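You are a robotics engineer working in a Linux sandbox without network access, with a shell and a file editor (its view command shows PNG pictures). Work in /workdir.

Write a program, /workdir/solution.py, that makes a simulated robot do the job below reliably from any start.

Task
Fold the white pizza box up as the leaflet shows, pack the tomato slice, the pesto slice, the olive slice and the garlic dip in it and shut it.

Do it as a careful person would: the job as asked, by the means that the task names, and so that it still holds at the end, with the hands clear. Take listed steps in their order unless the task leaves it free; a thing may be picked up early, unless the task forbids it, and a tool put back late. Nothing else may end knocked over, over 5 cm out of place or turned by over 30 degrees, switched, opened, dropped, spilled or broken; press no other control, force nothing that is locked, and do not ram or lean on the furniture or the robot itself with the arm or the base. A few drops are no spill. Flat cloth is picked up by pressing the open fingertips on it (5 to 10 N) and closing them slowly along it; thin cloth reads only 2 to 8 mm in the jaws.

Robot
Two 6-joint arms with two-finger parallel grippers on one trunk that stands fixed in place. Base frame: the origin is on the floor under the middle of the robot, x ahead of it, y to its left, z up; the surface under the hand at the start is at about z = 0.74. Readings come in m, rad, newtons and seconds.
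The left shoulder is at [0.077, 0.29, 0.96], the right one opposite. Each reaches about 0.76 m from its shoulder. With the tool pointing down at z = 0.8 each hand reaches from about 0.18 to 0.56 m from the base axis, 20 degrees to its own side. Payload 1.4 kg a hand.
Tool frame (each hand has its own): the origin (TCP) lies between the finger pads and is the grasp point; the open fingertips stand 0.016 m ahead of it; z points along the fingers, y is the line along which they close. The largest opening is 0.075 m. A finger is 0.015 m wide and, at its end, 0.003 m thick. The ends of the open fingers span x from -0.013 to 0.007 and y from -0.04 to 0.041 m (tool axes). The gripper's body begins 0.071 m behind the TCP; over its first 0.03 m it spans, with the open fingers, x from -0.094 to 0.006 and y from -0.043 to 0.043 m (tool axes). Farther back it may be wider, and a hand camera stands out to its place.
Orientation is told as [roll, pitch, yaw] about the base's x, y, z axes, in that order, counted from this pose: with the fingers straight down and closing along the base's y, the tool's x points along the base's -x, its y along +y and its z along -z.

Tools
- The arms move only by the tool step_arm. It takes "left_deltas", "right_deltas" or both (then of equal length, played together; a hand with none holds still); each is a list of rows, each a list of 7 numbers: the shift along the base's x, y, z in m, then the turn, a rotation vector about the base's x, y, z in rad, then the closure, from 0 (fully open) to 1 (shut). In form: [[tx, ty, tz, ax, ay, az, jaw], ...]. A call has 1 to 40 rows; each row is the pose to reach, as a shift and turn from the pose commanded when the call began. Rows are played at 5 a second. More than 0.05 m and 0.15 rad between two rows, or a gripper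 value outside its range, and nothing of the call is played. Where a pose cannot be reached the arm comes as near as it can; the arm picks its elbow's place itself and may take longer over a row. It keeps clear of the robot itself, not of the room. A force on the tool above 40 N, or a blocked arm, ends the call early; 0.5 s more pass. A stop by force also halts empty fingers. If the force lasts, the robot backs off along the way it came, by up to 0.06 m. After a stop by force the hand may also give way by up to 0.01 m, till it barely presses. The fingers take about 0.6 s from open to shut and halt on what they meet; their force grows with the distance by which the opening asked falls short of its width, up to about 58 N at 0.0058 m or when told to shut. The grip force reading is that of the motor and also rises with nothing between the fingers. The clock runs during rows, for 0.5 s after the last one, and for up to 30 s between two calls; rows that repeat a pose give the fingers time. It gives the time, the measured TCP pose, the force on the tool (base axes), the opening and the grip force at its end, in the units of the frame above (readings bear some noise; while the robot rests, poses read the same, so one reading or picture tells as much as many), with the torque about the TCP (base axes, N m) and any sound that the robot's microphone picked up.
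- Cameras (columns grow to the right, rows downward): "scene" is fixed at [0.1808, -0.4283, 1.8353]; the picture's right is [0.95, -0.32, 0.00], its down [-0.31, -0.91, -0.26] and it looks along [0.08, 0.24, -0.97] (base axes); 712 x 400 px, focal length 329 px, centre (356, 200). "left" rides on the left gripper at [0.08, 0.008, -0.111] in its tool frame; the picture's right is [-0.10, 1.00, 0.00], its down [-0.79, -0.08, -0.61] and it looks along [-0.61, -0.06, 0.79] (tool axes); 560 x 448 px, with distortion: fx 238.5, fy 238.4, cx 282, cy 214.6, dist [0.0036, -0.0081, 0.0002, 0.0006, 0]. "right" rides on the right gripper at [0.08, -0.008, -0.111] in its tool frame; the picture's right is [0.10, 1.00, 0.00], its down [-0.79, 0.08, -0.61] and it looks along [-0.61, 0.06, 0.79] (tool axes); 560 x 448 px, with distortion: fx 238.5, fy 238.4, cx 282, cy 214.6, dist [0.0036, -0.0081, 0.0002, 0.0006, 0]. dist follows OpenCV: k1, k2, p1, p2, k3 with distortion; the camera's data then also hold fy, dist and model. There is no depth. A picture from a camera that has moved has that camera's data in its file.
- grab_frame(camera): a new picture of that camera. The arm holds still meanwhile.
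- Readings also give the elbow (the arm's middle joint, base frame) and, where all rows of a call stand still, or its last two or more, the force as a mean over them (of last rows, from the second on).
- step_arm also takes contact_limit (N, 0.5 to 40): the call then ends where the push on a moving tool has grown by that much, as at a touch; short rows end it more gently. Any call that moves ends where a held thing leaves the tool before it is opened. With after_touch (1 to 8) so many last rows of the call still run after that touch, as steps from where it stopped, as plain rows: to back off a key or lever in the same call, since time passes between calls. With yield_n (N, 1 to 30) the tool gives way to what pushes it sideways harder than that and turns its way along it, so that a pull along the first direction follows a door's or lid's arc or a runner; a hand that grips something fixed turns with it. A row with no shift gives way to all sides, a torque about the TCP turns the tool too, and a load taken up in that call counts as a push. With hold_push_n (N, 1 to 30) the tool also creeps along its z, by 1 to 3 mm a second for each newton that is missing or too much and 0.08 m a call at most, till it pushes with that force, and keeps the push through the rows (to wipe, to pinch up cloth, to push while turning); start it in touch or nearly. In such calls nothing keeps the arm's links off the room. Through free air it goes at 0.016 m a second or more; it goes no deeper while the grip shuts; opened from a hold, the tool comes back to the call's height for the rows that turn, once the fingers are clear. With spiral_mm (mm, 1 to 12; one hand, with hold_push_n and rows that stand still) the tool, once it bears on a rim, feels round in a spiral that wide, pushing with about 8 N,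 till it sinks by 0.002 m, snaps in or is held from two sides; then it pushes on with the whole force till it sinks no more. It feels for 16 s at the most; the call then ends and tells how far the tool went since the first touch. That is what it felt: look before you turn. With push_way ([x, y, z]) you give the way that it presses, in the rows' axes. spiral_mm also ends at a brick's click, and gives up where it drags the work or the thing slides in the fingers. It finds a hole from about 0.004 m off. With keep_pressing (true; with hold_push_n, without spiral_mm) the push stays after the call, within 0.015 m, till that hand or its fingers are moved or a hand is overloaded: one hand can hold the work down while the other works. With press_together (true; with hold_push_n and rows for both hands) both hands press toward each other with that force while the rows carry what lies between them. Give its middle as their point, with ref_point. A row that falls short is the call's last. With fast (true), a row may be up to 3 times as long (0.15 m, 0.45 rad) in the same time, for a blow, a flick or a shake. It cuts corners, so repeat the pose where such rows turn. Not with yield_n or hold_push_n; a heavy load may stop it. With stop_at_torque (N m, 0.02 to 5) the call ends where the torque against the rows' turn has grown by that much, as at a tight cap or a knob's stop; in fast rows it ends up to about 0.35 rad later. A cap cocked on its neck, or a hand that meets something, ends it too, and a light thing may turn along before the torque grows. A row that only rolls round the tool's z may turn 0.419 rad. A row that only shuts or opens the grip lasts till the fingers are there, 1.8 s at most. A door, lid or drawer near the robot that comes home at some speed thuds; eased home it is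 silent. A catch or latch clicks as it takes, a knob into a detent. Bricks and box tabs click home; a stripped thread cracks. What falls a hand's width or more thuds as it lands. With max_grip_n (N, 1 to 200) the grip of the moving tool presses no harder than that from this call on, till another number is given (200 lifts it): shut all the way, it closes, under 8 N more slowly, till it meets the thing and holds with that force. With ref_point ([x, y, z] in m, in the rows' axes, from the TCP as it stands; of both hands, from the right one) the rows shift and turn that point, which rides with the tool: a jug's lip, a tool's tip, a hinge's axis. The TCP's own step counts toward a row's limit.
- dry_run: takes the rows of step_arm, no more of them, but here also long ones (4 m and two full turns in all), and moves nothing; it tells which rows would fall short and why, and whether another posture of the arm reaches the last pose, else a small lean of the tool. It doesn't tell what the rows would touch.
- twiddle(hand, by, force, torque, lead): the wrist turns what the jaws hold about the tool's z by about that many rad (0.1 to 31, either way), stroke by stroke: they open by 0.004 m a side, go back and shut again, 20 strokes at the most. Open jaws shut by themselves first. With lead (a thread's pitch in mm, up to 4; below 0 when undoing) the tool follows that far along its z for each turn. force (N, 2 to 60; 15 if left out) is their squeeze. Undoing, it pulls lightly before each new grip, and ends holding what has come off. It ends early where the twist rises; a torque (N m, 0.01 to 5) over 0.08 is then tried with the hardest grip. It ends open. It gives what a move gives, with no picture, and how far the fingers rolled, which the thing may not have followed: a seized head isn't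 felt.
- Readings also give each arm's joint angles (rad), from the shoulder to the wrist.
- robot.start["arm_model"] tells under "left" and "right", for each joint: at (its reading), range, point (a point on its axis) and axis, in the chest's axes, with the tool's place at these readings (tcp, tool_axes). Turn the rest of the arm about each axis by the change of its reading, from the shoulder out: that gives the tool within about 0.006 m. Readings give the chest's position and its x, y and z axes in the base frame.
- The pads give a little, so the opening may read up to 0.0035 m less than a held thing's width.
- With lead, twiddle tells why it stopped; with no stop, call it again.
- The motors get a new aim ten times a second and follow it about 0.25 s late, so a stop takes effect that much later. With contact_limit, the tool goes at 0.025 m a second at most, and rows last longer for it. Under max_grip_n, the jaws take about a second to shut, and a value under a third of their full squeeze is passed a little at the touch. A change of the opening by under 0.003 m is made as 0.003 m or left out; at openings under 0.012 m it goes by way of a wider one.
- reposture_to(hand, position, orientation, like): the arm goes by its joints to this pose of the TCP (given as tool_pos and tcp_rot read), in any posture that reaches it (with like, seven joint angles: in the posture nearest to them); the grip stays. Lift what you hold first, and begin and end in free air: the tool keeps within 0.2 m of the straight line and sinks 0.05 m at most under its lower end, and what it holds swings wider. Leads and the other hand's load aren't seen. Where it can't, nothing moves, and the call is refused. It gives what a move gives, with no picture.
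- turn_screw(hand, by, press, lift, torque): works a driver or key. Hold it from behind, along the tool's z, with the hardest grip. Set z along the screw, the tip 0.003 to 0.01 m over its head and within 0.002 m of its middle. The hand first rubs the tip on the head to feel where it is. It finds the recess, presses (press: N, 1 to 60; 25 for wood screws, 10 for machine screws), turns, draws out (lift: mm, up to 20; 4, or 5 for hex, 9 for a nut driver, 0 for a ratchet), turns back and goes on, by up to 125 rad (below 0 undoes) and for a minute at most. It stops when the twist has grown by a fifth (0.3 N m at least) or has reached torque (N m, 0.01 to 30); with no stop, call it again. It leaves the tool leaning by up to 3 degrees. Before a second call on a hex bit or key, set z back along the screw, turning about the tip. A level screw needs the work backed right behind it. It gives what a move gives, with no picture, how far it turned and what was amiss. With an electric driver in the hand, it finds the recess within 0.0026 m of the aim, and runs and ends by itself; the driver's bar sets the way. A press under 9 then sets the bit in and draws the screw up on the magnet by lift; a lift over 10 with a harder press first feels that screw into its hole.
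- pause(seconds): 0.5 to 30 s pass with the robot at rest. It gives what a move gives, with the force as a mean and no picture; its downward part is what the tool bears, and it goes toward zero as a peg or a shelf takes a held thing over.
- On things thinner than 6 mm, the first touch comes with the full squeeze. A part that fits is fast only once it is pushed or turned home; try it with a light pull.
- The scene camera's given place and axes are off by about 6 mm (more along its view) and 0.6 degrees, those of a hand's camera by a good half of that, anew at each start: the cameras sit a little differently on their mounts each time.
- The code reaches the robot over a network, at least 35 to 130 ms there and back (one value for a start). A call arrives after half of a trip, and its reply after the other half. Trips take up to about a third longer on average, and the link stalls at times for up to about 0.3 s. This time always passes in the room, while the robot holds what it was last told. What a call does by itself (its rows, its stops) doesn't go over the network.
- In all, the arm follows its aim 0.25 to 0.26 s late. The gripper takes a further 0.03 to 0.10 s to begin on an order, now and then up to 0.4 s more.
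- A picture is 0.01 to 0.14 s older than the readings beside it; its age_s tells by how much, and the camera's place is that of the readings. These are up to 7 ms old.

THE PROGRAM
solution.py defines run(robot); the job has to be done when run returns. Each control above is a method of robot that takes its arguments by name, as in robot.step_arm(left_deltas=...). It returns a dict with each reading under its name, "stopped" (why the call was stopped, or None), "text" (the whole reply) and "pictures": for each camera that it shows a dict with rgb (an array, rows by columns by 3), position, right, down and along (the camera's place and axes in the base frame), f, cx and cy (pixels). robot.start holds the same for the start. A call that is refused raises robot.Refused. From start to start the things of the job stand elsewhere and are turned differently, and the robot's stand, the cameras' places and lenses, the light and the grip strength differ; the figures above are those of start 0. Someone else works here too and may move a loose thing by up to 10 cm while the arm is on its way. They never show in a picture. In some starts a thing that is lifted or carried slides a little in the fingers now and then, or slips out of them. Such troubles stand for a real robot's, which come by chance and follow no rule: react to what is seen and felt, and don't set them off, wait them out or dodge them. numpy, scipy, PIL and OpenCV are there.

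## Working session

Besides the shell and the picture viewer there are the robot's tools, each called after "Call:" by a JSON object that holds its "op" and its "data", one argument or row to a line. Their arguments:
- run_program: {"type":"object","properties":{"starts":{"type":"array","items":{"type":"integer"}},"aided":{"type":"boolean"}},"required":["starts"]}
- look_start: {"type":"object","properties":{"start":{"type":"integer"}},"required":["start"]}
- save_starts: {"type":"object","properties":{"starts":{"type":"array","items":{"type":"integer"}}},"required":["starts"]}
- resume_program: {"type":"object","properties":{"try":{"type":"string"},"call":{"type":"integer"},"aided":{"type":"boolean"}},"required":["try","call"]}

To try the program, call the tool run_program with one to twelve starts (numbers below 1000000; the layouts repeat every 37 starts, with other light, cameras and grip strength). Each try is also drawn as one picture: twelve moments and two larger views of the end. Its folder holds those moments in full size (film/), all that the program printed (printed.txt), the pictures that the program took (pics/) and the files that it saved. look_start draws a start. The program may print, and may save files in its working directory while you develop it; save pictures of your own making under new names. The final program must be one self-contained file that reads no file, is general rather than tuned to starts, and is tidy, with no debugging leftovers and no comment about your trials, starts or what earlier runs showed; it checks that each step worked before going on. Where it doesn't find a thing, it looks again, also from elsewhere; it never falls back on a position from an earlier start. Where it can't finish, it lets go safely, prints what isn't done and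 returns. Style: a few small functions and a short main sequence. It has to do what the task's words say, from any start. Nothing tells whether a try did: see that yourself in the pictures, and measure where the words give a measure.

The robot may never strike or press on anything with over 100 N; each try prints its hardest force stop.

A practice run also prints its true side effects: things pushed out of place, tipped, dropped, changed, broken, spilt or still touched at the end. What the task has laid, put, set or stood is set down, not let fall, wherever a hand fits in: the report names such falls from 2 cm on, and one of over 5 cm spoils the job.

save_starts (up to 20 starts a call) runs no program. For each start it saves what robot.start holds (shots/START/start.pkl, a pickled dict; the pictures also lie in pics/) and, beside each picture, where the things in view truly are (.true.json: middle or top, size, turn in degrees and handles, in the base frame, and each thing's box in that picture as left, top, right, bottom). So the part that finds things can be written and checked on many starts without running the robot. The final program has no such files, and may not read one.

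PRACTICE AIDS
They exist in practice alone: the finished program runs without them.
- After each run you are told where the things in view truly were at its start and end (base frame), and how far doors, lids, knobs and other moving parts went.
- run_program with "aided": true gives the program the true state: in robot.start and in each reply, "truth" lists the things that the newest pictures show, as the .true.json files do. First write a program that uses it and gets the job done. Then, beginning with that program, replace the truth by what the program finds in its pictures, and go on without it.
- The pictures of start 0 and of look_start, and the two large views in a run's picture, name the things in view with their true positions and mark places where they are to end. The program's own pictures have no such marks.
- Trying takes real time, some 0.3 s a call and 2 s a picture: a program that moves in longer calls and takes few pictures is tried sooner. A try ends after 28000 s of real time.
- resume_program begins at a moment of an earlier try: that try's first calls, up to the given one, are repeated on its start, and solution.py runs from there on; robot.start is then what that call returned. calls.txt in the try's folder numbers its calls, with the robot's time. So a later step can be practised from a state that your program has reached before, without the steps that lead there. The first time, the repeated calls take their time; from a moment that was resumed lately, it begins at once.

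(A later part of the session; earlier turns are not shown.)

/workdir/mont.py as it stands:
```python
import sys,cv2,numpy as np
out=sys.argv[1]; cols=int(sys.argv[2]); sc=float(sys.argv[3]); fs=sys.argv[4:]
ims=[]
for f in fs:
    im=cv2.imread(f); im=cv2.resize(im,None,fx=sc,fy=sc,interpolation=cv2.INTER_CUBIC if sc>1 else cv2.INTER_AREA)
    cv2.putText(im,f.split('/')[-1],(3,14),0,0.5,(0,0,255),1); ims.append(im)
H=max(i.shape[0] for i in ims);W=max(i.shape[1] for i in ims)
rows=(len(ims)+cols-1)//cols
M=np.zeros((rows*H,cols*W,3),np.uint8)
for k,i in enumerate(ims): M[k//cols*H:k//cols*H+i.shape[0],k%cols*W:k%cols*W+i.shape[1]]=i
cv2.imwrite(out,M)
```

```bash
cd /workdir; cat src/g_two.py src/m_main.py src/y_dev.py; cat lg.sh
```

```text
# ---------------------------------------------------------------- one hand holds the box, the other folds

SHUT_TIP = np.array([(x, s * y, z) for xs, y, z in (((-6, 6), 3, TIP), ((-20, 6), 7, 0)) for x in xs for s in (1, -1)])
HEEL = np.array([-93, 0, -64.7])             # the corner of the gripper's body that lies behind the fingers
ROLL = ["front wall", "wall top", "inner wall"]


def side_of(hand):
    return 1 if hand == "left" else -1


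def hold(job, hand, y, z=CARD, press=20):
    """Presses the box onto the table with the shut fingertips, leaning away from the other hand. Gives the way out."""
    def aim(height, push, rot):
        return Aim(job.at(0, y, z + height), rot, 4, push=-push * Z)

    rot = reachable(job, hand, job.at(0, y), [facing(job.yaw, job.way(0, 22 * side_of(hand)))],
                    lambda rot: [aim(0, press, rot), aim(85, 0, rot)])
    job.approach(hand, aim(85, 0, rot)._replace(gap=OPEN))
    job.arms[hand].move([aim(85, 0, rot)] * 3)
    level = land(job.arms[hand], lambda height, push: aim(height, push, rot), press)
    note(None, f'hold {level:.1f}', end=' ')
    return [aim(level, press / 2, rot), aim(level + 3, 0, rot), aim(80, 0, rot)]


def sweep(job, name, spot, rot, angles, force):
    """Aims that lower the shut fingertips behind a panel and push it, at a spot on it, through these angles."""
    def aim(angle, push=0, height=0):
        origin, frame = job.panel(name, {name: angle})
        normal = frame[:, 2]
        reach = ((SHUT_TIP - (0, 0, TIP)) @ rot.T @ normal).max()
        return Aim(origin + frame @ (*spot, -CARD / 2) - reach * normal + height * Z, rot, 0, push=push * normal)

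    return [aim(angles[0] - 14, height=38), aim(angles[0] - 14)] + [aim(angle, force) for angle in angles]


def fold_ear(job, hand, name, bend):
    """Sweeps an ear round its crease and holds it bent."""
    arm, spot = job.arms[hand], np.sign(PANELS[name].hinge) * (125, 137)

    def path(rot):
        return sweep(job, name, spot, rot, np.linspace(job.sight.angle(name), bend, 16), 1.5)

    rots = [facing(job.yaw - side_of(hand) * 90, job.way(x, 30 * side_of(hand))) for x in (0, 10)]
    first = path(reachable(job, hand, path(DOWN)[0].point, rots, path))[0]
    job.approach(hand, first._replace(point=first.point + 8 * Z, gap=OPEN))
    bending = path(first.rot)
    arm.move(bending[:1] * 3 + bending[1:], speed=100, wait=9)
    note(job, f'{name} miss {arm.miss(bending[-1])}', name, PANELS[name].parent, hand=hand)
    arm.move(sweep(job, name, spot, first.rot, np.linspace(85, bend, 6), 0)[::-1], speed=100)
    job.sight.expect(name, 0.6 * bend, 8)


def fold_front_ear(job, side):
    """The right hand holds a side wall upright, the left one folds its ear in."""
    wall, ear, sign = side + " side", side + " front ear", 1 if side == "far" else -1
    for _ in range(3):
        grasp = take_wall(job, wall, [-65 * sign], [30 * sign])
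        job.sight.expect(wall, 90, 2)
        fold_ear(job, "left", ear, 146)
        job.rest("left")
        let_wall_go(job, wall, grasp)
        job.sight.expect(wall, 88, 3)
        job.sight.loosen(5, 2)
        job.look("right", [ear])
        note(job, f'-> {job.sight.angle(ear):.0f}', ear, wall)
        if job.sight.angle(ear) > 76:
            return
    raise Failed(f"the {ear} does not stay in")


def fold_back_ears(job):
    """The left hand holds the floor down, the right one folds the ears in."""
    names = [side + " back ear" for side in ("far", "near")]
    for _ in range(3):
        job.rest("right")
        leave = hold(job, "left", 35)
        for name in names:
            if job.sight.angle(name) < 76:
                fold_ear(job, "right", name, 144)
        job.arms["left"].move(leave)
        job.rest("left")
        job.sight.loosen(4, 2)
        job.look("right", names)
        note(job, f'-> {[round(job.sight.angle(name)) for name in names]}', *names)
        if min(map(job.sight.angle, names)) > 76:
            return
    raise Failed("the back ears do not stay in")


def roll_aim(job, x, tilt, wall, top, inner, radius, lean, push, spare):
    """The inner fingertip pushes on the inner wall; the outer one stands off the front wall by spare."""
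    origin, frame = job.panel("inner wall", dict(zip(ROLL, (wall, top, inner))))
    point, forward = origin + frame @ (x, 156.5 + radius, -CARD / 2 - 1.5), job.way(0, 1)
    gap = np.clip(((job.at(0, 98 + 53 * cos(wall) + spare) - point) @ forward - 1.5) / cos(lean), 0, OPEN)
    force = push * frame[:, 2]
    if spare <= 0 and wall > 89:
        force = force * Z - 3 * forward
    return Aim(point, turn(forward, tilt) @ facing(job.yaw, lean * forward), gap, (-3, -gap / 2 - 1.5, TIP), force)


def roll_over(job):
    """Lifts the front wall by its free end and rolls that over the ears; False if the hand was stopped."""
    arm, (wall, top, inner) = job.arms["left"], map(job.sight.angle, ROLL)
    keys = [(-55, 20, 90, 25, 75, 37, 22, 7, 2), (-58, 23, 90, 30, 115, 36, 6, 7, 0), (-58, 23, 90, 55, 120, 34, 0, 0, -1)]
    if wall + top + inner < 60:
        keys = [(0, 0, wall + 8, top, inner + 5, 42, 43, 2, -30), (-20, 3, 45, top + 8, inner + 12, 38, 40, 4, -20),
                (-45, 12, 90, 20, inner + 30, 37, 30, 5, 10)] + keys
        edge, rot = 96.5 + 53 * cos(wall) + 57.5 * cos(wall + top + inner), roll_aim(job, *keys[0]).rot
        job.approach("left", Aim(job.at(0, edge + 25, 75), rot))
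        scoop = [Aim(job.at(0, edge + out, z), rot, 0) for out, z in ((25, 60),) * 3 + ((22, 5), (10, 4), (-3, 5))]
    else:
        keys = [(-45, 12, 90, 22, 62, 37, 36, 6, 0)] + keys
        scoop = [Aim(job.at(-45, y, z), roll_aim(job, *keys[0]).rot, OPEN, (-3, OPEN / 2 + 1.5, TIP), job.way(0, -push))
                 for y, z, push in ((158, 75, 0), (152, 22, 0), (125, 28, 4), (108, 33, 7), (100, 33, 8))]
        job.approach("left", scoop[0])
        scoop.append(roll_aim(job, *keys[0])._replace(push=job.way(0, -6, -5)))
    if not arm.move(scoop, speed=100):
        return False
    note(job, 'scooped', *ROLL, hand='left', end=' ')
    return arm.move([roll_aim(job, *key) for a, b in zip(keys, keys[1:]) for key in np.linspace(a, b, 7)[1:]], speed=70, grip=25)


def press_tabs(job):
    """The fingers draw the inner wall over the slots; then the gripper's heel presses on it till both tabs click home."""
    arm = job.arms["left"]

    def heel(push, gap, height=0):
        aims = [Aim(job.at(55, 92.5, 58 + height), facing(job.yaw, job.way(lean, 0)), gap, HEEL, -push * Z) for lean in range(26, 18, -1)]
        return max(aims, key=lambda aim: min(arm.margin([aim._replace(push=-29 * Z), aim._replace(push=0 * Z)]), 0.03))

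    for _ in range(10):
        arm.move([heel(0, 0, 4), heel(0, 0, 12)], speed=20, wait=0.6, grip=58)
        note(job, 'lift', *ROLL, hand='left', end=' ')
        for push, grip in ((8, 25), (28, 25), (28, 10), (28, 4), (31, 4)) * int(arm.gap < 10.5):
            if not arm.clicks:
                arm.move([heel(push, 0)], speed=40, wait=1, grip=grip)
        if arm.clicks:
            arm.move([heel(28, 11)], wait=1.6)
        if arm.clicks or arm.gap > 45:
            break
        wider = arm.gap + 5
        arm.move([heel(0, wider, 12)] * 2 + [heel(0, wider, 3)], speed=60, wait=0.2)
    note(job, f'clicks {arm.clicks}', *ROLL, hand='left')
    gap, away = (25, job.at(-55, 92, 75)) if arm.clicks else (60, job.at(-55, 77, 100))
    arm.move([heel(10 * bool(arm.clicks), arm.gap + 2)] + [heel(0, gap, 5)] * 3 + [Aim(away, facing(job.yaw), gap)], speed=100)


def roll_front(job):
    """The right hand holds the floor down, the left one rolls the front wall over and locks it."""
    if sum(map(job.sight.angle, ROLL)) > 250:
        return
    job.rest("left")
    leave = hold(job, "right", -40, press=24)
    job.arms["left"].clicks = 0
    if roll_over(job):
        press_tabs(job)
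    else:
        job.let_go("left")
    job.arms["right"].move(leave)
    locked = job.arms["left"].clicks > 0
    for name, angle in zip(ROLL, (90, 88, 92) if locked else (55, 28, 72)):
        job.sight.expect(name, angle, 2 if locked else 10)
    job.rest("left")
    job.sight.loosen(4, 2)
    job.look("right", ROLL)
    note(job, f'-> {[round(job.sight.angle(name)) for name in ROLL]}', *ROLL)
    if sum(map(job.sight.angle, ROLL)) < 250:
        raise Failed("the front wall's tabs do not lock")


def raise_lid(job):
    """Takes the lid by its flap and swings it up together with the back wall."""
    def aim(grasp, angle, gap=0, out=0):
        held, hinge, pivot = pinch_aims("flap", grasp, job.place)(2, 0, gap, 15), job.way(-1, 0), job.at(0, -96.5, CARD / 2)
        rot = turn(hinge, min(angle * 0.8, 42)) @ held.rot
        return Aim(pivot + turn(hinge, angle) @ (held.point - pivot) - out * rot[:, 2], rot, gap, (held.at[0], 0, TIP))

    arm = job.arms["right"]
    job.rest("right")
    leave = hold(job, "left", 35)
    grasp = take_wall(job, "flap", (-20, 0, 20), later=lambda grasp: [aim(grasp, 90), aim(grasp, 45, 40, 50)])
    arm.move([aim(grasp, angle) for angle in np.linspace(0, 88, 13)], speed=120, wait=1)
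    note(job, f'up {arm.miss(aim(grasp, 90))}', 'back wall', 'lid', 'flap')
    arm.move([aim(grasp, angle) for angle in np.linspace(88, 45, 6)] + [aim(grasp, 45, 40)] * 3 + [aim(grasp, 45, 40, 50)], speed=120)
    job.arms["left"].move(leave)
    for name, angle, spread in (("back wall", 25, 10), ("lid", 0, 3.9), ("flap", 80, 3.9)):
        job.sight.expect(name, angle, spread)
    job.rest("left")
    job.sight.loosen(4, 2)
    job.look("right", ["back wall", "lid"])
    note(job, f"-> {job.sight.angle('back wall'):.0f} {job.sight.angle('lid'):.0f}", 'back wall', 'lid', 'flap')
    if job.sight.angle("back wall") < 10:
        raise Failed("the lid does not stay raised")


def lid_aim(job, wall, lid, radius, lean, off, push=1.5):
    """The shut fingertips stand off the lid's outer face, with back wall and lid at these angles."""
    origin, frame = job.panel("lid", {"back wall": wall, "lid": lid})
    return Aim(origin + frame @ (0, -149.5 - radius, -off), facing(job.yaw, job.way(-15, -lean)), 0, push=push * frame[:, 2])


def tuck_lid(job):
    """The left fingers hold the front wall and guide the flap in, while the right ones push the lid over; False if it jams."""
    arm, wall, lid = job.arms["right"], job.sight.angle("back wall"), job.sight.angle("lid")
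    leave = hold(job, "left", 90, 55, press=12)
    job.travel("right", lid_aim(job, wall, lid, 215, 35, 35, 0))
    keys = [(wall, lid, 165, 35, 10), (90, lid, 165, 30, 5), (90, 45, 140, 22, 3), (90, 82, 110, 20, 2)]
    path = [lid_aim(job, wall, lid, 165, 35, 35, 0)]
    path += [lid_aim(job, *key) for a, b in zip(keys, keys[1:]) for key in np.linspace(a, b, 9)[1:]]
    tucked = arm.move(path, speed=100, wait=0.4) and np.linalg.norm(arm.miss(path[-1])) < 20
    note(job, f'tucked {arm.miss(path[-1])}', 'back wall', 'lid', 'flap', 'far wing', 'near wing')
    if not tucked:
        arm.move(path[8::-1], speed=100)
    job.arms["left"].move(leave)
    job.rest("left")
    return tucked


def press_lid(job):
    """Presses the tucked lid home; False if the fingers find nothing to bear on."""
    arm, pushes = job.arms["right"], [lid_aim(job, 90, 90, 130, 15, 1.5, push) for push in (4, 10, 18, 5)]
    for aim in pushes[:3]:
        arm.move([aim], speed=60, wait=1)
    borne = np.linalg.norm(arm.miss(pushes[2])) < 20
    note(job, f'push {arm.miss(pushes[2])}', 'back wall', 'lid', 'flap', 'far wing', 'near wing')
    arm.move(pushes[3:], speed=60, wait=8)
    arm.move([lid_aim(job, 90, 90, 130, 15, off, 0) for off in (1.5, 40)], speed=40, wait=3)
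    return borne


def shut_lid(job):
    if job.sight.angle("back wall") + job.sight.angle("lid") > 174:
        return
    shut = tuck_lid(job) and press_lid(job)
    for name, angle in (("back wall", 90 if shut else 45), ("lid", 90 if shut else 15)):
        job.sight.expect(name, angle, 8)
    job.sight.loosen(8, 2)
    job.look("right", ["back wall", "lid"])
    note(job, f"-> {job.sight.angle('back wall'):.0f} {job.sight.angle('lid'):.0f}", 'back wall', 'lid', 'flap', 'far wing', 'near wing')
    if job.sight.angle("back wall") + job.sight.angle("lid") <= 174:
        raise Failed("the lid does not stay shut")


# ---------------------------------------------------------------- the job

STATION = np.array([386.0, -92, 2])           # where both hands reach all round the box


def bring_box(job):
    """Slides the box to where the next fold is made."""
    if min(job.sight.angle("far side"), job.sight.angle("near side")) > 80:
        job.rest("left")
        shift(job, STATION)
    else:
        drag(job)


def do(job, step, *details):
    """Does a step; after a mishap it clears the hands, finds the box anew and tries again."""
    for tries_left in (3, 2, 1, 0):
        try:
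            if step is not clear_table:
                bring_box(job)
            step(job, *details)
            save(job, step.__name__ + ''.join(str(d)[:7].replace(' ', '') for d in details[:1]))
            return
        except Failed as mishap:
            note(job, f'MISHAP {mishap}')
            if not tries_left:
                raise
            job.withdraw()
            job.sight.loosen(10, 3)
            job.look("right")


def run(robot):
    job = Job(robot)
    try:
        calibrate(job)
        do(job, clear_table)
        for side in ("far", "near"):
            do(job, crease, side + " side", 53.5, 153, 82)
        do(job, crease, "wall top", 57.5, 128, 11)
        for side in ("far", "near"):
            do(job, fold_front_ear, side)
        do(job, roll_front)
        do(job, fold_back_ears)
        do(job, crease, "flap", 45, 128, 78)
        for side in ("far", "near"):
            do(job, crease, side + " wing", 45, 145, 86.5)
        do(job, raise_lid)
        for name, place in zip([DIP, *SLICES], PLACES):
            do(job, pack, name, *place)
        do(job, shut_lid)
    except Failed as trouble:
        print("Not finished:", trouble)
    job.withdraw()


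import pickle, os, time, traceback
np.set_printoptions(precision=1, suppress=True, linewidth=170)
TRUE = {n: n.replace('far', 'left').replace('near', 'right').replace('wing', 'lid wing').replace('flap', 'lid flap') for n in NAMES}
class Spy:
    def __init__(s, robot): s.r, s.start, s.Refused, s.T, s.n, s.last = robot, robot.start, robot.Refused, {}, 0, robot.start; s.upd(robot.start)
    def upd(s, r):
        s.T.update({t['name'].replace('white pizza box ', ''): t for t in r.get('truth') or []})
        s.fresh = {t['name'].replace('white pizza box ', '') for t in r.get('truth') or []}
        if 'left_tool_pos' in r: s.last = r
    def __getattr__(s, k):
        def call(**kw):
            r = getattr(s.r, k)(**kw); s.n += 1; s.upd(r)
            extra = [l[:150] for l in r['text'].split('\n') if k != 'grab_frame' and not l.startswith(('left_', 'right_', 'chest', 'time', 'stopped', 'stops so far')) and 'allow a turn' not in l and l.strip()]
            if r.get('stopped') or extra: print('[!', s.n, (r.get('stopped') or '').split(';')[0].split('(the read')[0].replace('stopped in row', '').replace('the held thing left the tool', 'LEFT')[:90], *extra, end='] ')
            return r
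        return call
    def pick(s, n): return int(abs(s.start['left_tool_pos'][0]) * 1e4 + 0.5) % n
    def place(s):
        b = s.T.get('white pizza box')
        return np.array([b['centre'][0] * 1000, b['centre'][1] * 1000, b['yaw'] % 360 - 180]) if b else np.zeros(3)
    def food(s, n, box=False):
        t = s.T.get(n)
        if not t: return np.zeros(3)
        c = np.array(t['centre']) * 1000; b = s.place()
        if box: return np.r_[turn(Z, -b[2]) @ (c - (b[0], b[1], 740)), (t['yaw'] - b[2] + 90) % 180 - 90, t.get('tilt', 0)].round().astype(int)
        return np.array([c[0], c[1], t['yaw'] % 180])
    def angle(s, n): return s.T[TRUE[n]]['now'] if TRUE[n] in s.fresh and n != 'floor' else np.nan
    def angles(s): return {n: round(s.angle(n)) for n in NAMES if abs(s.angle(n)) > 2}
def note(job, text, *names, hand='right', end='\n'):
    if text.startswith('MISHAP'):
        job.mishaps = getattr(job, 'mishaps', 0) + 1
        if job.mishaps > 3: print(text); print('=' * 2600); raise SystemExit
    if job is None: return print(text, end=end)
    s = job.robot; r = s.last
    print(text, '|', *['%.0f' % s.angle(n) for n in names], 'g%.0f/%.0f' % (r[hand + '_finger_gap'] * 1000, r[hand + '_grip_force']), 'F%d,%d,%d' % tuple(np.round(r[hand + '_force'])), 'box%d,%d,%d' % tuple(s.place().round(0)), s.T.get('white pizza box', {}).get('tilt') or '')
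_fit = Sight.fit
def fit(self, name, picture, **kw):
    before = (self.state.copy(), self.cover.copy()); self.met = np.zeros(1); ok = _fit(self, name, picture, **kw); s = self.robot
    true = np.array([s.angle(k) for k in NAMES]); err = self.state[ANGLES] - true
    pickle.dump((name, picture, before, self.mount, s.place(), true), open('fit_%03d.pkl' % s.n, 'wb'))
    if not ok or np.nanmax(np.r_[0, abs(err)]) > 9.5: print('{see', s.n, name[0], '%d/%d' % (self.met.sum(), len(self.met)), self.state[PLACE] - s.place(), *['%s %.0f%+.0f' % (k, t, e) for k, t, e in zip(NAMES, true.tolist(), err.tolist()) if abs(e) > 9.5], end='} ')
    return ok
Sight.fit = fit
T0 = time.time()
def save(job, tag):
    print('== %s call %d t %.0f' % (tag, job.robot.n, job.robot.last['time']))
    pickle.dump(dict(state=job.sight.state, cover=job.sight.cover, mount=job.sight.mount, lens=job.sight.lens, n=job.robot.n, extra={k: v for k, v in job.__dict__.items() if k not in ('robot', 'sight', 'arms', 'look')},
                     arms={h: (a.ordered, a.ordered_gap, {k: v for k, v in a.reply.items() if k != 'pictures'}) for h, a in job.arms.items()}), open('ck_%s.pkl' % tag, 'wb'))
def load(robot, path):
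    c = pickle.load(open('/workdir/runs/' + path + '.pkl', 'rb')); job = Job.__new__(Job); job.robot = Spy(robot); job.sight = Sight(job.robot); job.robot.n = c['n']
    job.sight.state[:], job.sight.cover, job.sight.mount = c['state'], c['cover'], c['mount']; job.sight.lens = c['lens']; job.arms = {}; job.foods = {}; job.__dict__.update(c['extra'])
    for h in HANDS:
        a = job.arms[h] = Arm.__new__(Arm); a.trim = np.zeros(3); a.clicks = 0; a.grip = 200; a.robot, a.hand, a.fault = job.robot, h, job.sight.state[FAULT[h]]; a.ordered, a.ordered_gap, a.reply = c['arms'][h]
    return job
_run = run
def run(robot):
    _run(Spy(robot)); print('=' * 2600)
#!/bin/bash
# compact log: lg.sh RUN [from-tag]
for d in $(eval ls -d /workdir/runs/$1); do echo "### ${d##*/}"; grep -v '^=====' $d/printed.txt | python3 -c "
import sys,re
t=sys.stdin.read(); tag='$2'
if tag and tag in t: t=t[t.index(tag):]
out=[];cur=''
for l in t.split('\n'):
    m=re.match(r'(?:\{.*?\} )*(far side|near side|wall top|flap|far wing|near wing) -?\d+ \(.*?gap \S+ (.*?)top \d+ is (\S+) (.*?)-> (\S+) \| (\S+)',l)
    if m: cur+=' %s%s/%s%s'%('!' if m[2] else '',m[3],m[6],'(%s)'%m[5] if m[6]=='nan' or abs(float(m[5])-float(m[6]))>5 else ''); continue
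    if l.startswith('=='): p=l.split(); print('%s @%s%s'%(p[1][-12:],p[3],cur)); cur=''; continue
    l=re.sub(r' box-?\d+,-?\d+,-?\d+','',l); l=re.sub(r' +',' ',l)
    cur+=' ¦ '+l[:230]
print(cur)
"; done
```

```bash
cd /workdir; for s in 14 47; do echo "#### $s"; sed -n '1,/== clear_table/p' runs/079_start$s/printed.txt | sed -E 's/\{see[^}]*\} //g' | cut -c1-700; done
```

```text
#### 14
tom 0.26 moved [-1.1 -0.3] err [4.2 3.7] tom 0.11 moved [36.3 38.4] err [5.5 6.1] tom 0.25 moved [-1.  -0.7] err [4.6 5.4] tom 0.26 moved [-0.3  0.2] err [4.3 5.6] (15, 0, 0) gap 43.3/2.8
down 42.8/3.8 gar 0.28 moved [1.6 1.7] err [6.8 5.4] gar 0.23 moved [ 0.  -1.4] err [6.8 4. ] (15, 0, 0) gap 49.8/5.9
down 49.8/5.9 pes 0.24 moved [-3.5  1.1] err [ 5.6 11.7] pes 0.15 moved [-0.2  2.8] err [ 5.4 14.5] (42, 0, 0) gap 40.9/5.9
down 40.9/6.1 slid [-69.2  10.5   0. ] [-69.7  -2.7   1. ] | g13/0 F0,0,0 box434,-385,-5 
oli 0.27 moved [ 0.1 -0.1] err [ 3.4 10.6] oli 0.18 moved [0.2 0.8] err [ 3.7 11.3] (0, 0, 0) gap 43.3/3.4
down 43.3/2.9 == clear_table call 116 t 288
#### 47
pes 0.30 moved [ 1.8 -2.5] err [-11.1   2.2] pes 0.30 moved [-0.3 -0.5] err [-11.4   1.7] (15, 0, 0) gap 43.2/2.8
down 43.2/2.8 tom 0.17 moved [ 2.3 -1. ] err [-8.   4.7] tom 0.11 moved [-0.1 -0.6] err [-8.1  4.1] (15, 0, 0) gap 43.2/3.3
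down 43.2/2.7 oli 0.27 moved [-0.8  0.9] err [-13.6   8.9] oli 0.25 moved [-1.4  0.1] err [-15.   9.] (15, 0, 0) gap 42.5/3.4
down 42.5/3.6 gar 0.25 moved [ 4.  -1.3] err [-6.5 -0.7] gar 0.17 moved [0.  0.4] err [-6.4 -0.3] (42, -15, 0) gap 46.0/9.5
down 46.0/9.7 == clear_table call 90 t 206
```

```bash
cd /workdir; ./lg.sh '079_start{14,47,43}' "== raise_lid" | sed -E 's/\{see[^}]*\} //g' | cut -c1-1600
```

```text
### 079_start14
raise_lid @591
packgarlic @621 ¦ gar 0.28 moved [-1.1 2.4] err [0.9 6.4] gar 0.24 moved [0.5 1. ] err [1.4 7.5] (30, 0, 0) gap 50.3/6.9 ¦ gar 0.29 moved [-1.3 -1.1] err [3.2 5.5] gar 0.23 moved [ 0.3 -0.4] err [3.5 5.2] (30, 0, 0) gap 50.3/7.1 ¦ down 50.3/7.3 in box 0.33 pull [ 0.5 -1.2] true [ -1 -69 14 77 0]
packtomato @641 ¦ tom 0.24 moved [-2.7 -0.2] err [-0.7 5.8] tom 0.23 moved [ 0.4 -1. ] err [-0.3 4.8] (30, 0, 0) gap 43.8/2.9 ¦ down 43.8/2.6 in box 0.25 pull [-0.6 -4.5] true [ 55 -23 12 1 0]
packpestos @659 ¦ pes 0.27 moved [0.4 0.9] err [-0.6 9.9] pes 0.25 moved [0.1 0.4] err [-0.5 10.2] (30, 0, 0) gap 43.3/3.5 ¦ down 43.3/3.3 in box 0.27 pull [-0.2 -2.6] true [-54 -25 12 1 0]
packolives @681 ¦ oli 0.28 moved [-0.7 -0.5] err [ 0.3 11.5] oli 0.29 moved [ 0.2 -1.4] err [ 0.6 10.1] (30, -24, 0) gap 43.5/3.5 ¦  seek left 90/238 -> 90/238 [-0.7 -0.7 0. ] ¦ [! 674 3 (left hand): LEFT] in box 0.23 pull [-3.9 -3.7] true [ 2 25 12 1 0] ¦  in box 0.22 pull [-3.7 -3.3] true [ 2 24 12 1 0]
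shut_lid @702 ¦ hold 2.3 tucked [-0.2 0.7 5.2] | nan 82 94 90 91 g0/43 F1,0,3  ¦ push [-2.5 -8.5 -1.6] | nan 92 88 90 91 g0/43 F1,0,15  ¦ -> 109 74 | 88 92 88 90 91 g75/0 F2,0,0 
 ¦ 
### 079_start43
raise_lid @486
packgarlic @503 ¦ gar 0.28 moved [-1.1 0.7] err [13.9 -7.3] gar 0.27 moved [-0.1 -0.1] err [13.9 -7.4] (30, 0, 0) gap 50.0/10.9 ¦ down 50.0/10.9 in box 0.33 pull [-2.6 0.4] true [ 2 -71 14 -64 0]
packtomato @519 ¦ tom 0.28 moved [-0.9 -3.2] err [ 14.1 -10.2] tom 0.27 moved [0.6 0.4] err [14.7 -9.7] (30, 0, 0) gap 43.2/3.4 ¦ down 43.2/3.6 in box 0.27 pull [-1.4 -3.9] true [ 56 -24 12 0 0]
packpestos @548 ¦ pes 0.29 moved [1.6 1.2] err [14.3 -5.4] pes 0.28 moved [ 0.8 -0.5] err [15.2 -5.9] (0, 0, 0) gap 42.9/3.1 ¦ down 42.9/3.8 pes 0.29 moved [1.3 0.7] err [14.3 -8.3] pes 0.28 moved [0.1 1.7] err [14.4 -6.7] (30, 0, 0) gap 43.2/3.2 ¦ down 43.2/3.9 in box 0.31 pull [1. 1.4] true [-55 -28 12 0 0]
packolives @567 ¦ oli 0.28 moved [-0.1 0.6] err [ 15.9 -12.4] oli 0.29 moved [0.1 0.2] err [ 16. -12.2] (30, -24, 0) gap 42.9/4.0 ¦  seek left 66/207 -> 69/205 [ 2. -0.4 0.4] ¦ down 42.9/3.7 in box 0.24 pull [-3.7 -4.5] true [ 3 25 12 0 0]
 ¦ hold -1.4 [! 577 36 (right hand): the force on the tool passed its limit at 54 N ] tucked [ 1.6 -0.4 54.7] | nan 64 68 87 87 g0/0 F-1,-8,19  ¦  seek right 14/111 -> 45/244 [20. 25.9 1.6] ¦ seek right 2/25 -> 0/1 [ 25. 100. 0.] ¦ seek right 3/23 -> 9/37 [ 5.3 40.3 -2.8] ¦ MISHAP the box is not to be seen | g75/0 F1,1,-1  ¦  seek right 37/370 -> 227/429 [ 22. 48.2 -13.2] ¦ shifted [389.7 -87.8 2.4] |  ¦ hold 1.6 tucked [-4.3 -1.8 -0.9] | 16 48 nan nan nan g0/42 F0,0,1  ¦ push [-17.8 -20.4 -14.2] | 16 nan nan nan 82 g0/42 F1,0,0  ¦ -> 17 48 | 16 48 82 85 82 g75/0 F0,-2,-1  ¦ MISHAP the lid does not stay shut | g75/0 F0,-2,-1  ¦ [! 641 left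 hand out of reach, approached as far as the arm can: row 21 (row 21: the arm would meet the other arm; short by 0.015 m and 0.017 rad)] MISHAP the left arm falls sho ¦ [! 650 left hand out of reach, approached as far as the arm can: row 20 (row 20: the arm would meet the other arm; short by 0.003 m and 0.0 rad)] MISHAP the left arm falls short ¦ 
### 079_start47
raise_lid @596
packgarlic @613 ¦ gar 0.28 moved [-0.9 4.4] err [-13.9 13.4] gar 0.23 moved [-0.4 0.9] err [-14.3 14.3] (30, 0, 0) gap 50.5/7.1 ¦  seek left 48/142 -> 48/141 [ 3.6 -4.1 0.3] ¦ down 50.5/7.6 in box 0.35 pull [-2.2 3.6] true [ 2 -74 14 -16 0]
packtomato @630 ¦ tom 0.28 moved [-0.4 0.1] err [-13.4 7.1] tom 0.29 moved [-0.3 0.8] err [-13.7 7.9] (30, 0, 0) gap 42.8/3.8 ¦ down 42.8/3.4 in box 0.27 pull [-2.5 -0.1] true [ 58 -26 12 -1 0]
packpestos @657 ¦ pes 0.32 moved [-1.4 0.8] err [-13.4 2.8] pes 0.32 moved [0. 0.3] err [-13.4 3.1] (30, 0, 0) gap 40.3/6.4 ¦ pes 0.13 moved [ 3.1 -0.2] err [-10.5 3.1] pes 0.13 moved [0.4 0.8] err [-10. 3.9] (30, 0, 0) gap 34.3/6.7 ¦ down 34.3/6.1 in box 0.15 pull [-0.7 0.9] true [-54 -28 12 1 0]
packolives @678 ¦ oli 0.29 moved [ 1.1 -4.3] err [-11.9 7.7] oli 0.29 moved [-0.3 -1.2] err [-12.2 6.5] (30, -24, 0) gap 43.2/3.3 ¦ down 43.2/3.4 in box 0.29 pull [-5.5 -3.8] true [ 5 24 12 0 0] ¦  in box 0.27 pull [-3.6 -2.3] true [ 2 22 12 0 0]
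shut_lid @699 ¦ hold 2.9 tucked [0.4 3.3 1.6] | nan 84 99 88 91 g0/42 F0,0,3  ¦ push [-0.3 -6.5 -3.1] | nan 92 89 88 91 g0/42 F1,-2,17  ¦ -> 91 91 | 90 92 89 88 91 g75/0 F0,-1,0 
 ¦ 
```

```bash
cd /workdir; ls runs/079_start47 | grep -v fit_ | head -40; sed -n '630,660p' runs/079_start47/calls.txt | cut -c1-260; grep -n "pes 0.32" runs/079_start47/printed.txt | cut -c1-600
```

```text
calls.txt
ck_clear_table.pkl
ck_creasefarsid.pkl
ck_creasefarwin.pkl
ck_creaseflap.pkl
ck_creasenearsi.pkl
ck_creasenearwi.pkl
ck_creasewallto.pkl
ck_fold_back_ears.pkl
ck_fold_front_earfar.pkl
ck_fold_front_earnear.pkl
ck_packgarlic.pkl
ck_packolives.pkl
ck_packpestos.pkl
ck_packtomato.pkl
ck_raise_lid.pkl
ck_roll_front.pkl
ck_shut_lid.pkl
film
film.png
pics
printed.txt
solution.py
630 1527.1 s grab_frame
631 1533.7 s step_arm
632 1534.7 s step_arm
633 1539.9 s step_arm
634 1539.9 s grab_frame
635 1541.2 s step_arm
636 1541.2 s grab_frame
637 1542.9 s step_arm
638 1547.7 s step_arm
639 1552.0 s step_arm
640 1553.4 s step_arm
641 1559.1 s step_arm
642 1559.2 s grab_frame
643 1566.5 s step_arm
644 1566.5 s grab_frame
645 1567.8 s step_arm
646 1567.8 s grab_frame
647 1569.4 s step_arm
648 1574.2 s step_arm
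649 1578.6 s step_arm
650 1579.6 s step_arm
651 1579.7 s grab_frame
652 1581.5 s step_arm
653 1582.7 s step_arm
654 1584.9 s step_arm
655 1585.9 s step_arm
656 1590.2 s step_arm
657 1590.2 s grab_frame
658 1595.5 s step_arm
659 1600.7 s step_arm
660 1601.7 s step_arm
68:pes 0.32 moved [-1.4  0.8] err [-13.4   2.8] pes 0.32 moved [0.  0.3] err [-13.4   3.1] (30, 0, 0) gap 40.3/6.4
```

```bash
cd /workdir; sed -n '591,622p;659,682p' runs/079_start14/calls.txt | cut -c1-220
```

```text
591 1561.0 s grab_frame
592 1565.9 s step_arm
593 1570.8 s step_arm
594 1571.9 s step_arm
595 1572.0 s grab_frame
596 1573.8 s step_arm
597 1574.9 s step_arm
598 1575.0 s grab_frame
599 1577.4 s step_arm
600 1581.8 s step_arm
601 1586.5 s step_arm
602 1587.9 s step_arm
603 1593.7 s step_arm
604 1593.8 s grab_frame
605 1597.4 s step_arm
606 1597.6 s grab_frame
607 1599.4 s step_arm
608 1600.5 s step_arm
609 1600.6 s grab_frame
610 1603.0 s step_arm
611 1607.5 s step_arm
612 1612.0 s step_arm
613 1613.0 s step_arm
614 1613.1 s grab_frame
615 1614.8 s step_arm
616 1616.1 s step_arm
617 1618.3 s step_arm
618 1619.4 s step_arm
619 1625.7 s step_arm
620 1626.7 s step_arm
621 1626.8 s grab_frame
622 1633.8 s step_arm
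659 1709.5 s grab_frame
660 1716.0 s step_arm
661 1722.0 s step_arm
662 1723.1 s step_arm
663 1723.2 s grab_frame
664 1724.5 s step_arm
665 1725.5 s step_arm
666 1725.6 s grab_frame
667 1727.3 s step_arm
668 1731.9 s step_arm
669 1736.3 s step_arm
670 1737.4 s step_arm
671 1738.4 s step_arm
672 1738.5 s grab_frame
673 1743.2 s step_arm
674 1744.6 s step_arm
675 1746.8 s step_arm
676 1752.5 s step_arm
677 1752.6 s grab_frame
678 1758.9 s step_arm
679 1764.9 s step_arm
680 1771.1 s step_arm
681 1771.2 s grab_frame
682 1777.5 s step_arm
```

```bash
cd /workdir; ls runs/079_start47/pics | tail -24; ls runs/079_start14/pics | tail -30; ls runs/079_start43/pics | tail -30
```

```text
705_left.json
705_left.png
707_left.json
707_left.png
712_left.json
712_left.png
718_left.json
718_left.png
723_left.json
723_left.png
725_left.json
725_left.png
730_left.json
730_left.png
736_left.json
736_left.png
740_left.json
740_left.png
743_left.json
743_left.png
760_right.json
760_right.png
762_right.json
762_right.png
688_left.json
688_left.png
694_left.json
694_left.png
701_left.json
701_left.png
704_left.json
704_left.png
706_left.json
706_left.png
712_left.json
712_left.png
719_left.json
719_left.png
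724_left.json
724_left.png
727_left.json
727_left.png
733_left.json
733_left.png
738_left.json
738_left.png
742_left.json
742_left.png
745_left.json
745_left.png
762_right.json
762_right.png
764_right.json
764_right.png
652_right.json
652_right.png
654_right.json
654_right.png
656_right.json
656_right.png
659_right.json
659_right.png
662_right.json
662_right.png
665_right.json
665_right.png
671_right.json
671_right.png
673_right.json
673_right.png
675_left.json
675_left.png
691_right.json
691_right.png
694_right.json
694_right.png
699_right.json
699_right.png
702_right.json
702_right.png
708_right.json
708_right.png
711_right.json
711_right.png
```

```bash
cd /workdir; ls runs/079_start47/pics/*.png | tail -20 | xargs -n1 basename | tr '\n' ' '; p=runs/079_start47/pics; python3 mont.py v/m.png 3 0.9 $(ls $p/*.png | tail -14 | head -6)
```

```text
673_left.png 676_left.png 678_left.png 684_left.png 691_left.png 695_left.png 697_left.png 703_left.png 705_left.png 707_left.png 712_left.png 718_left.png 723_left.png 725_left.png 730_left.png 736_left.png 740_left.png 743_left.png 760_right.png 762_right.png 
```

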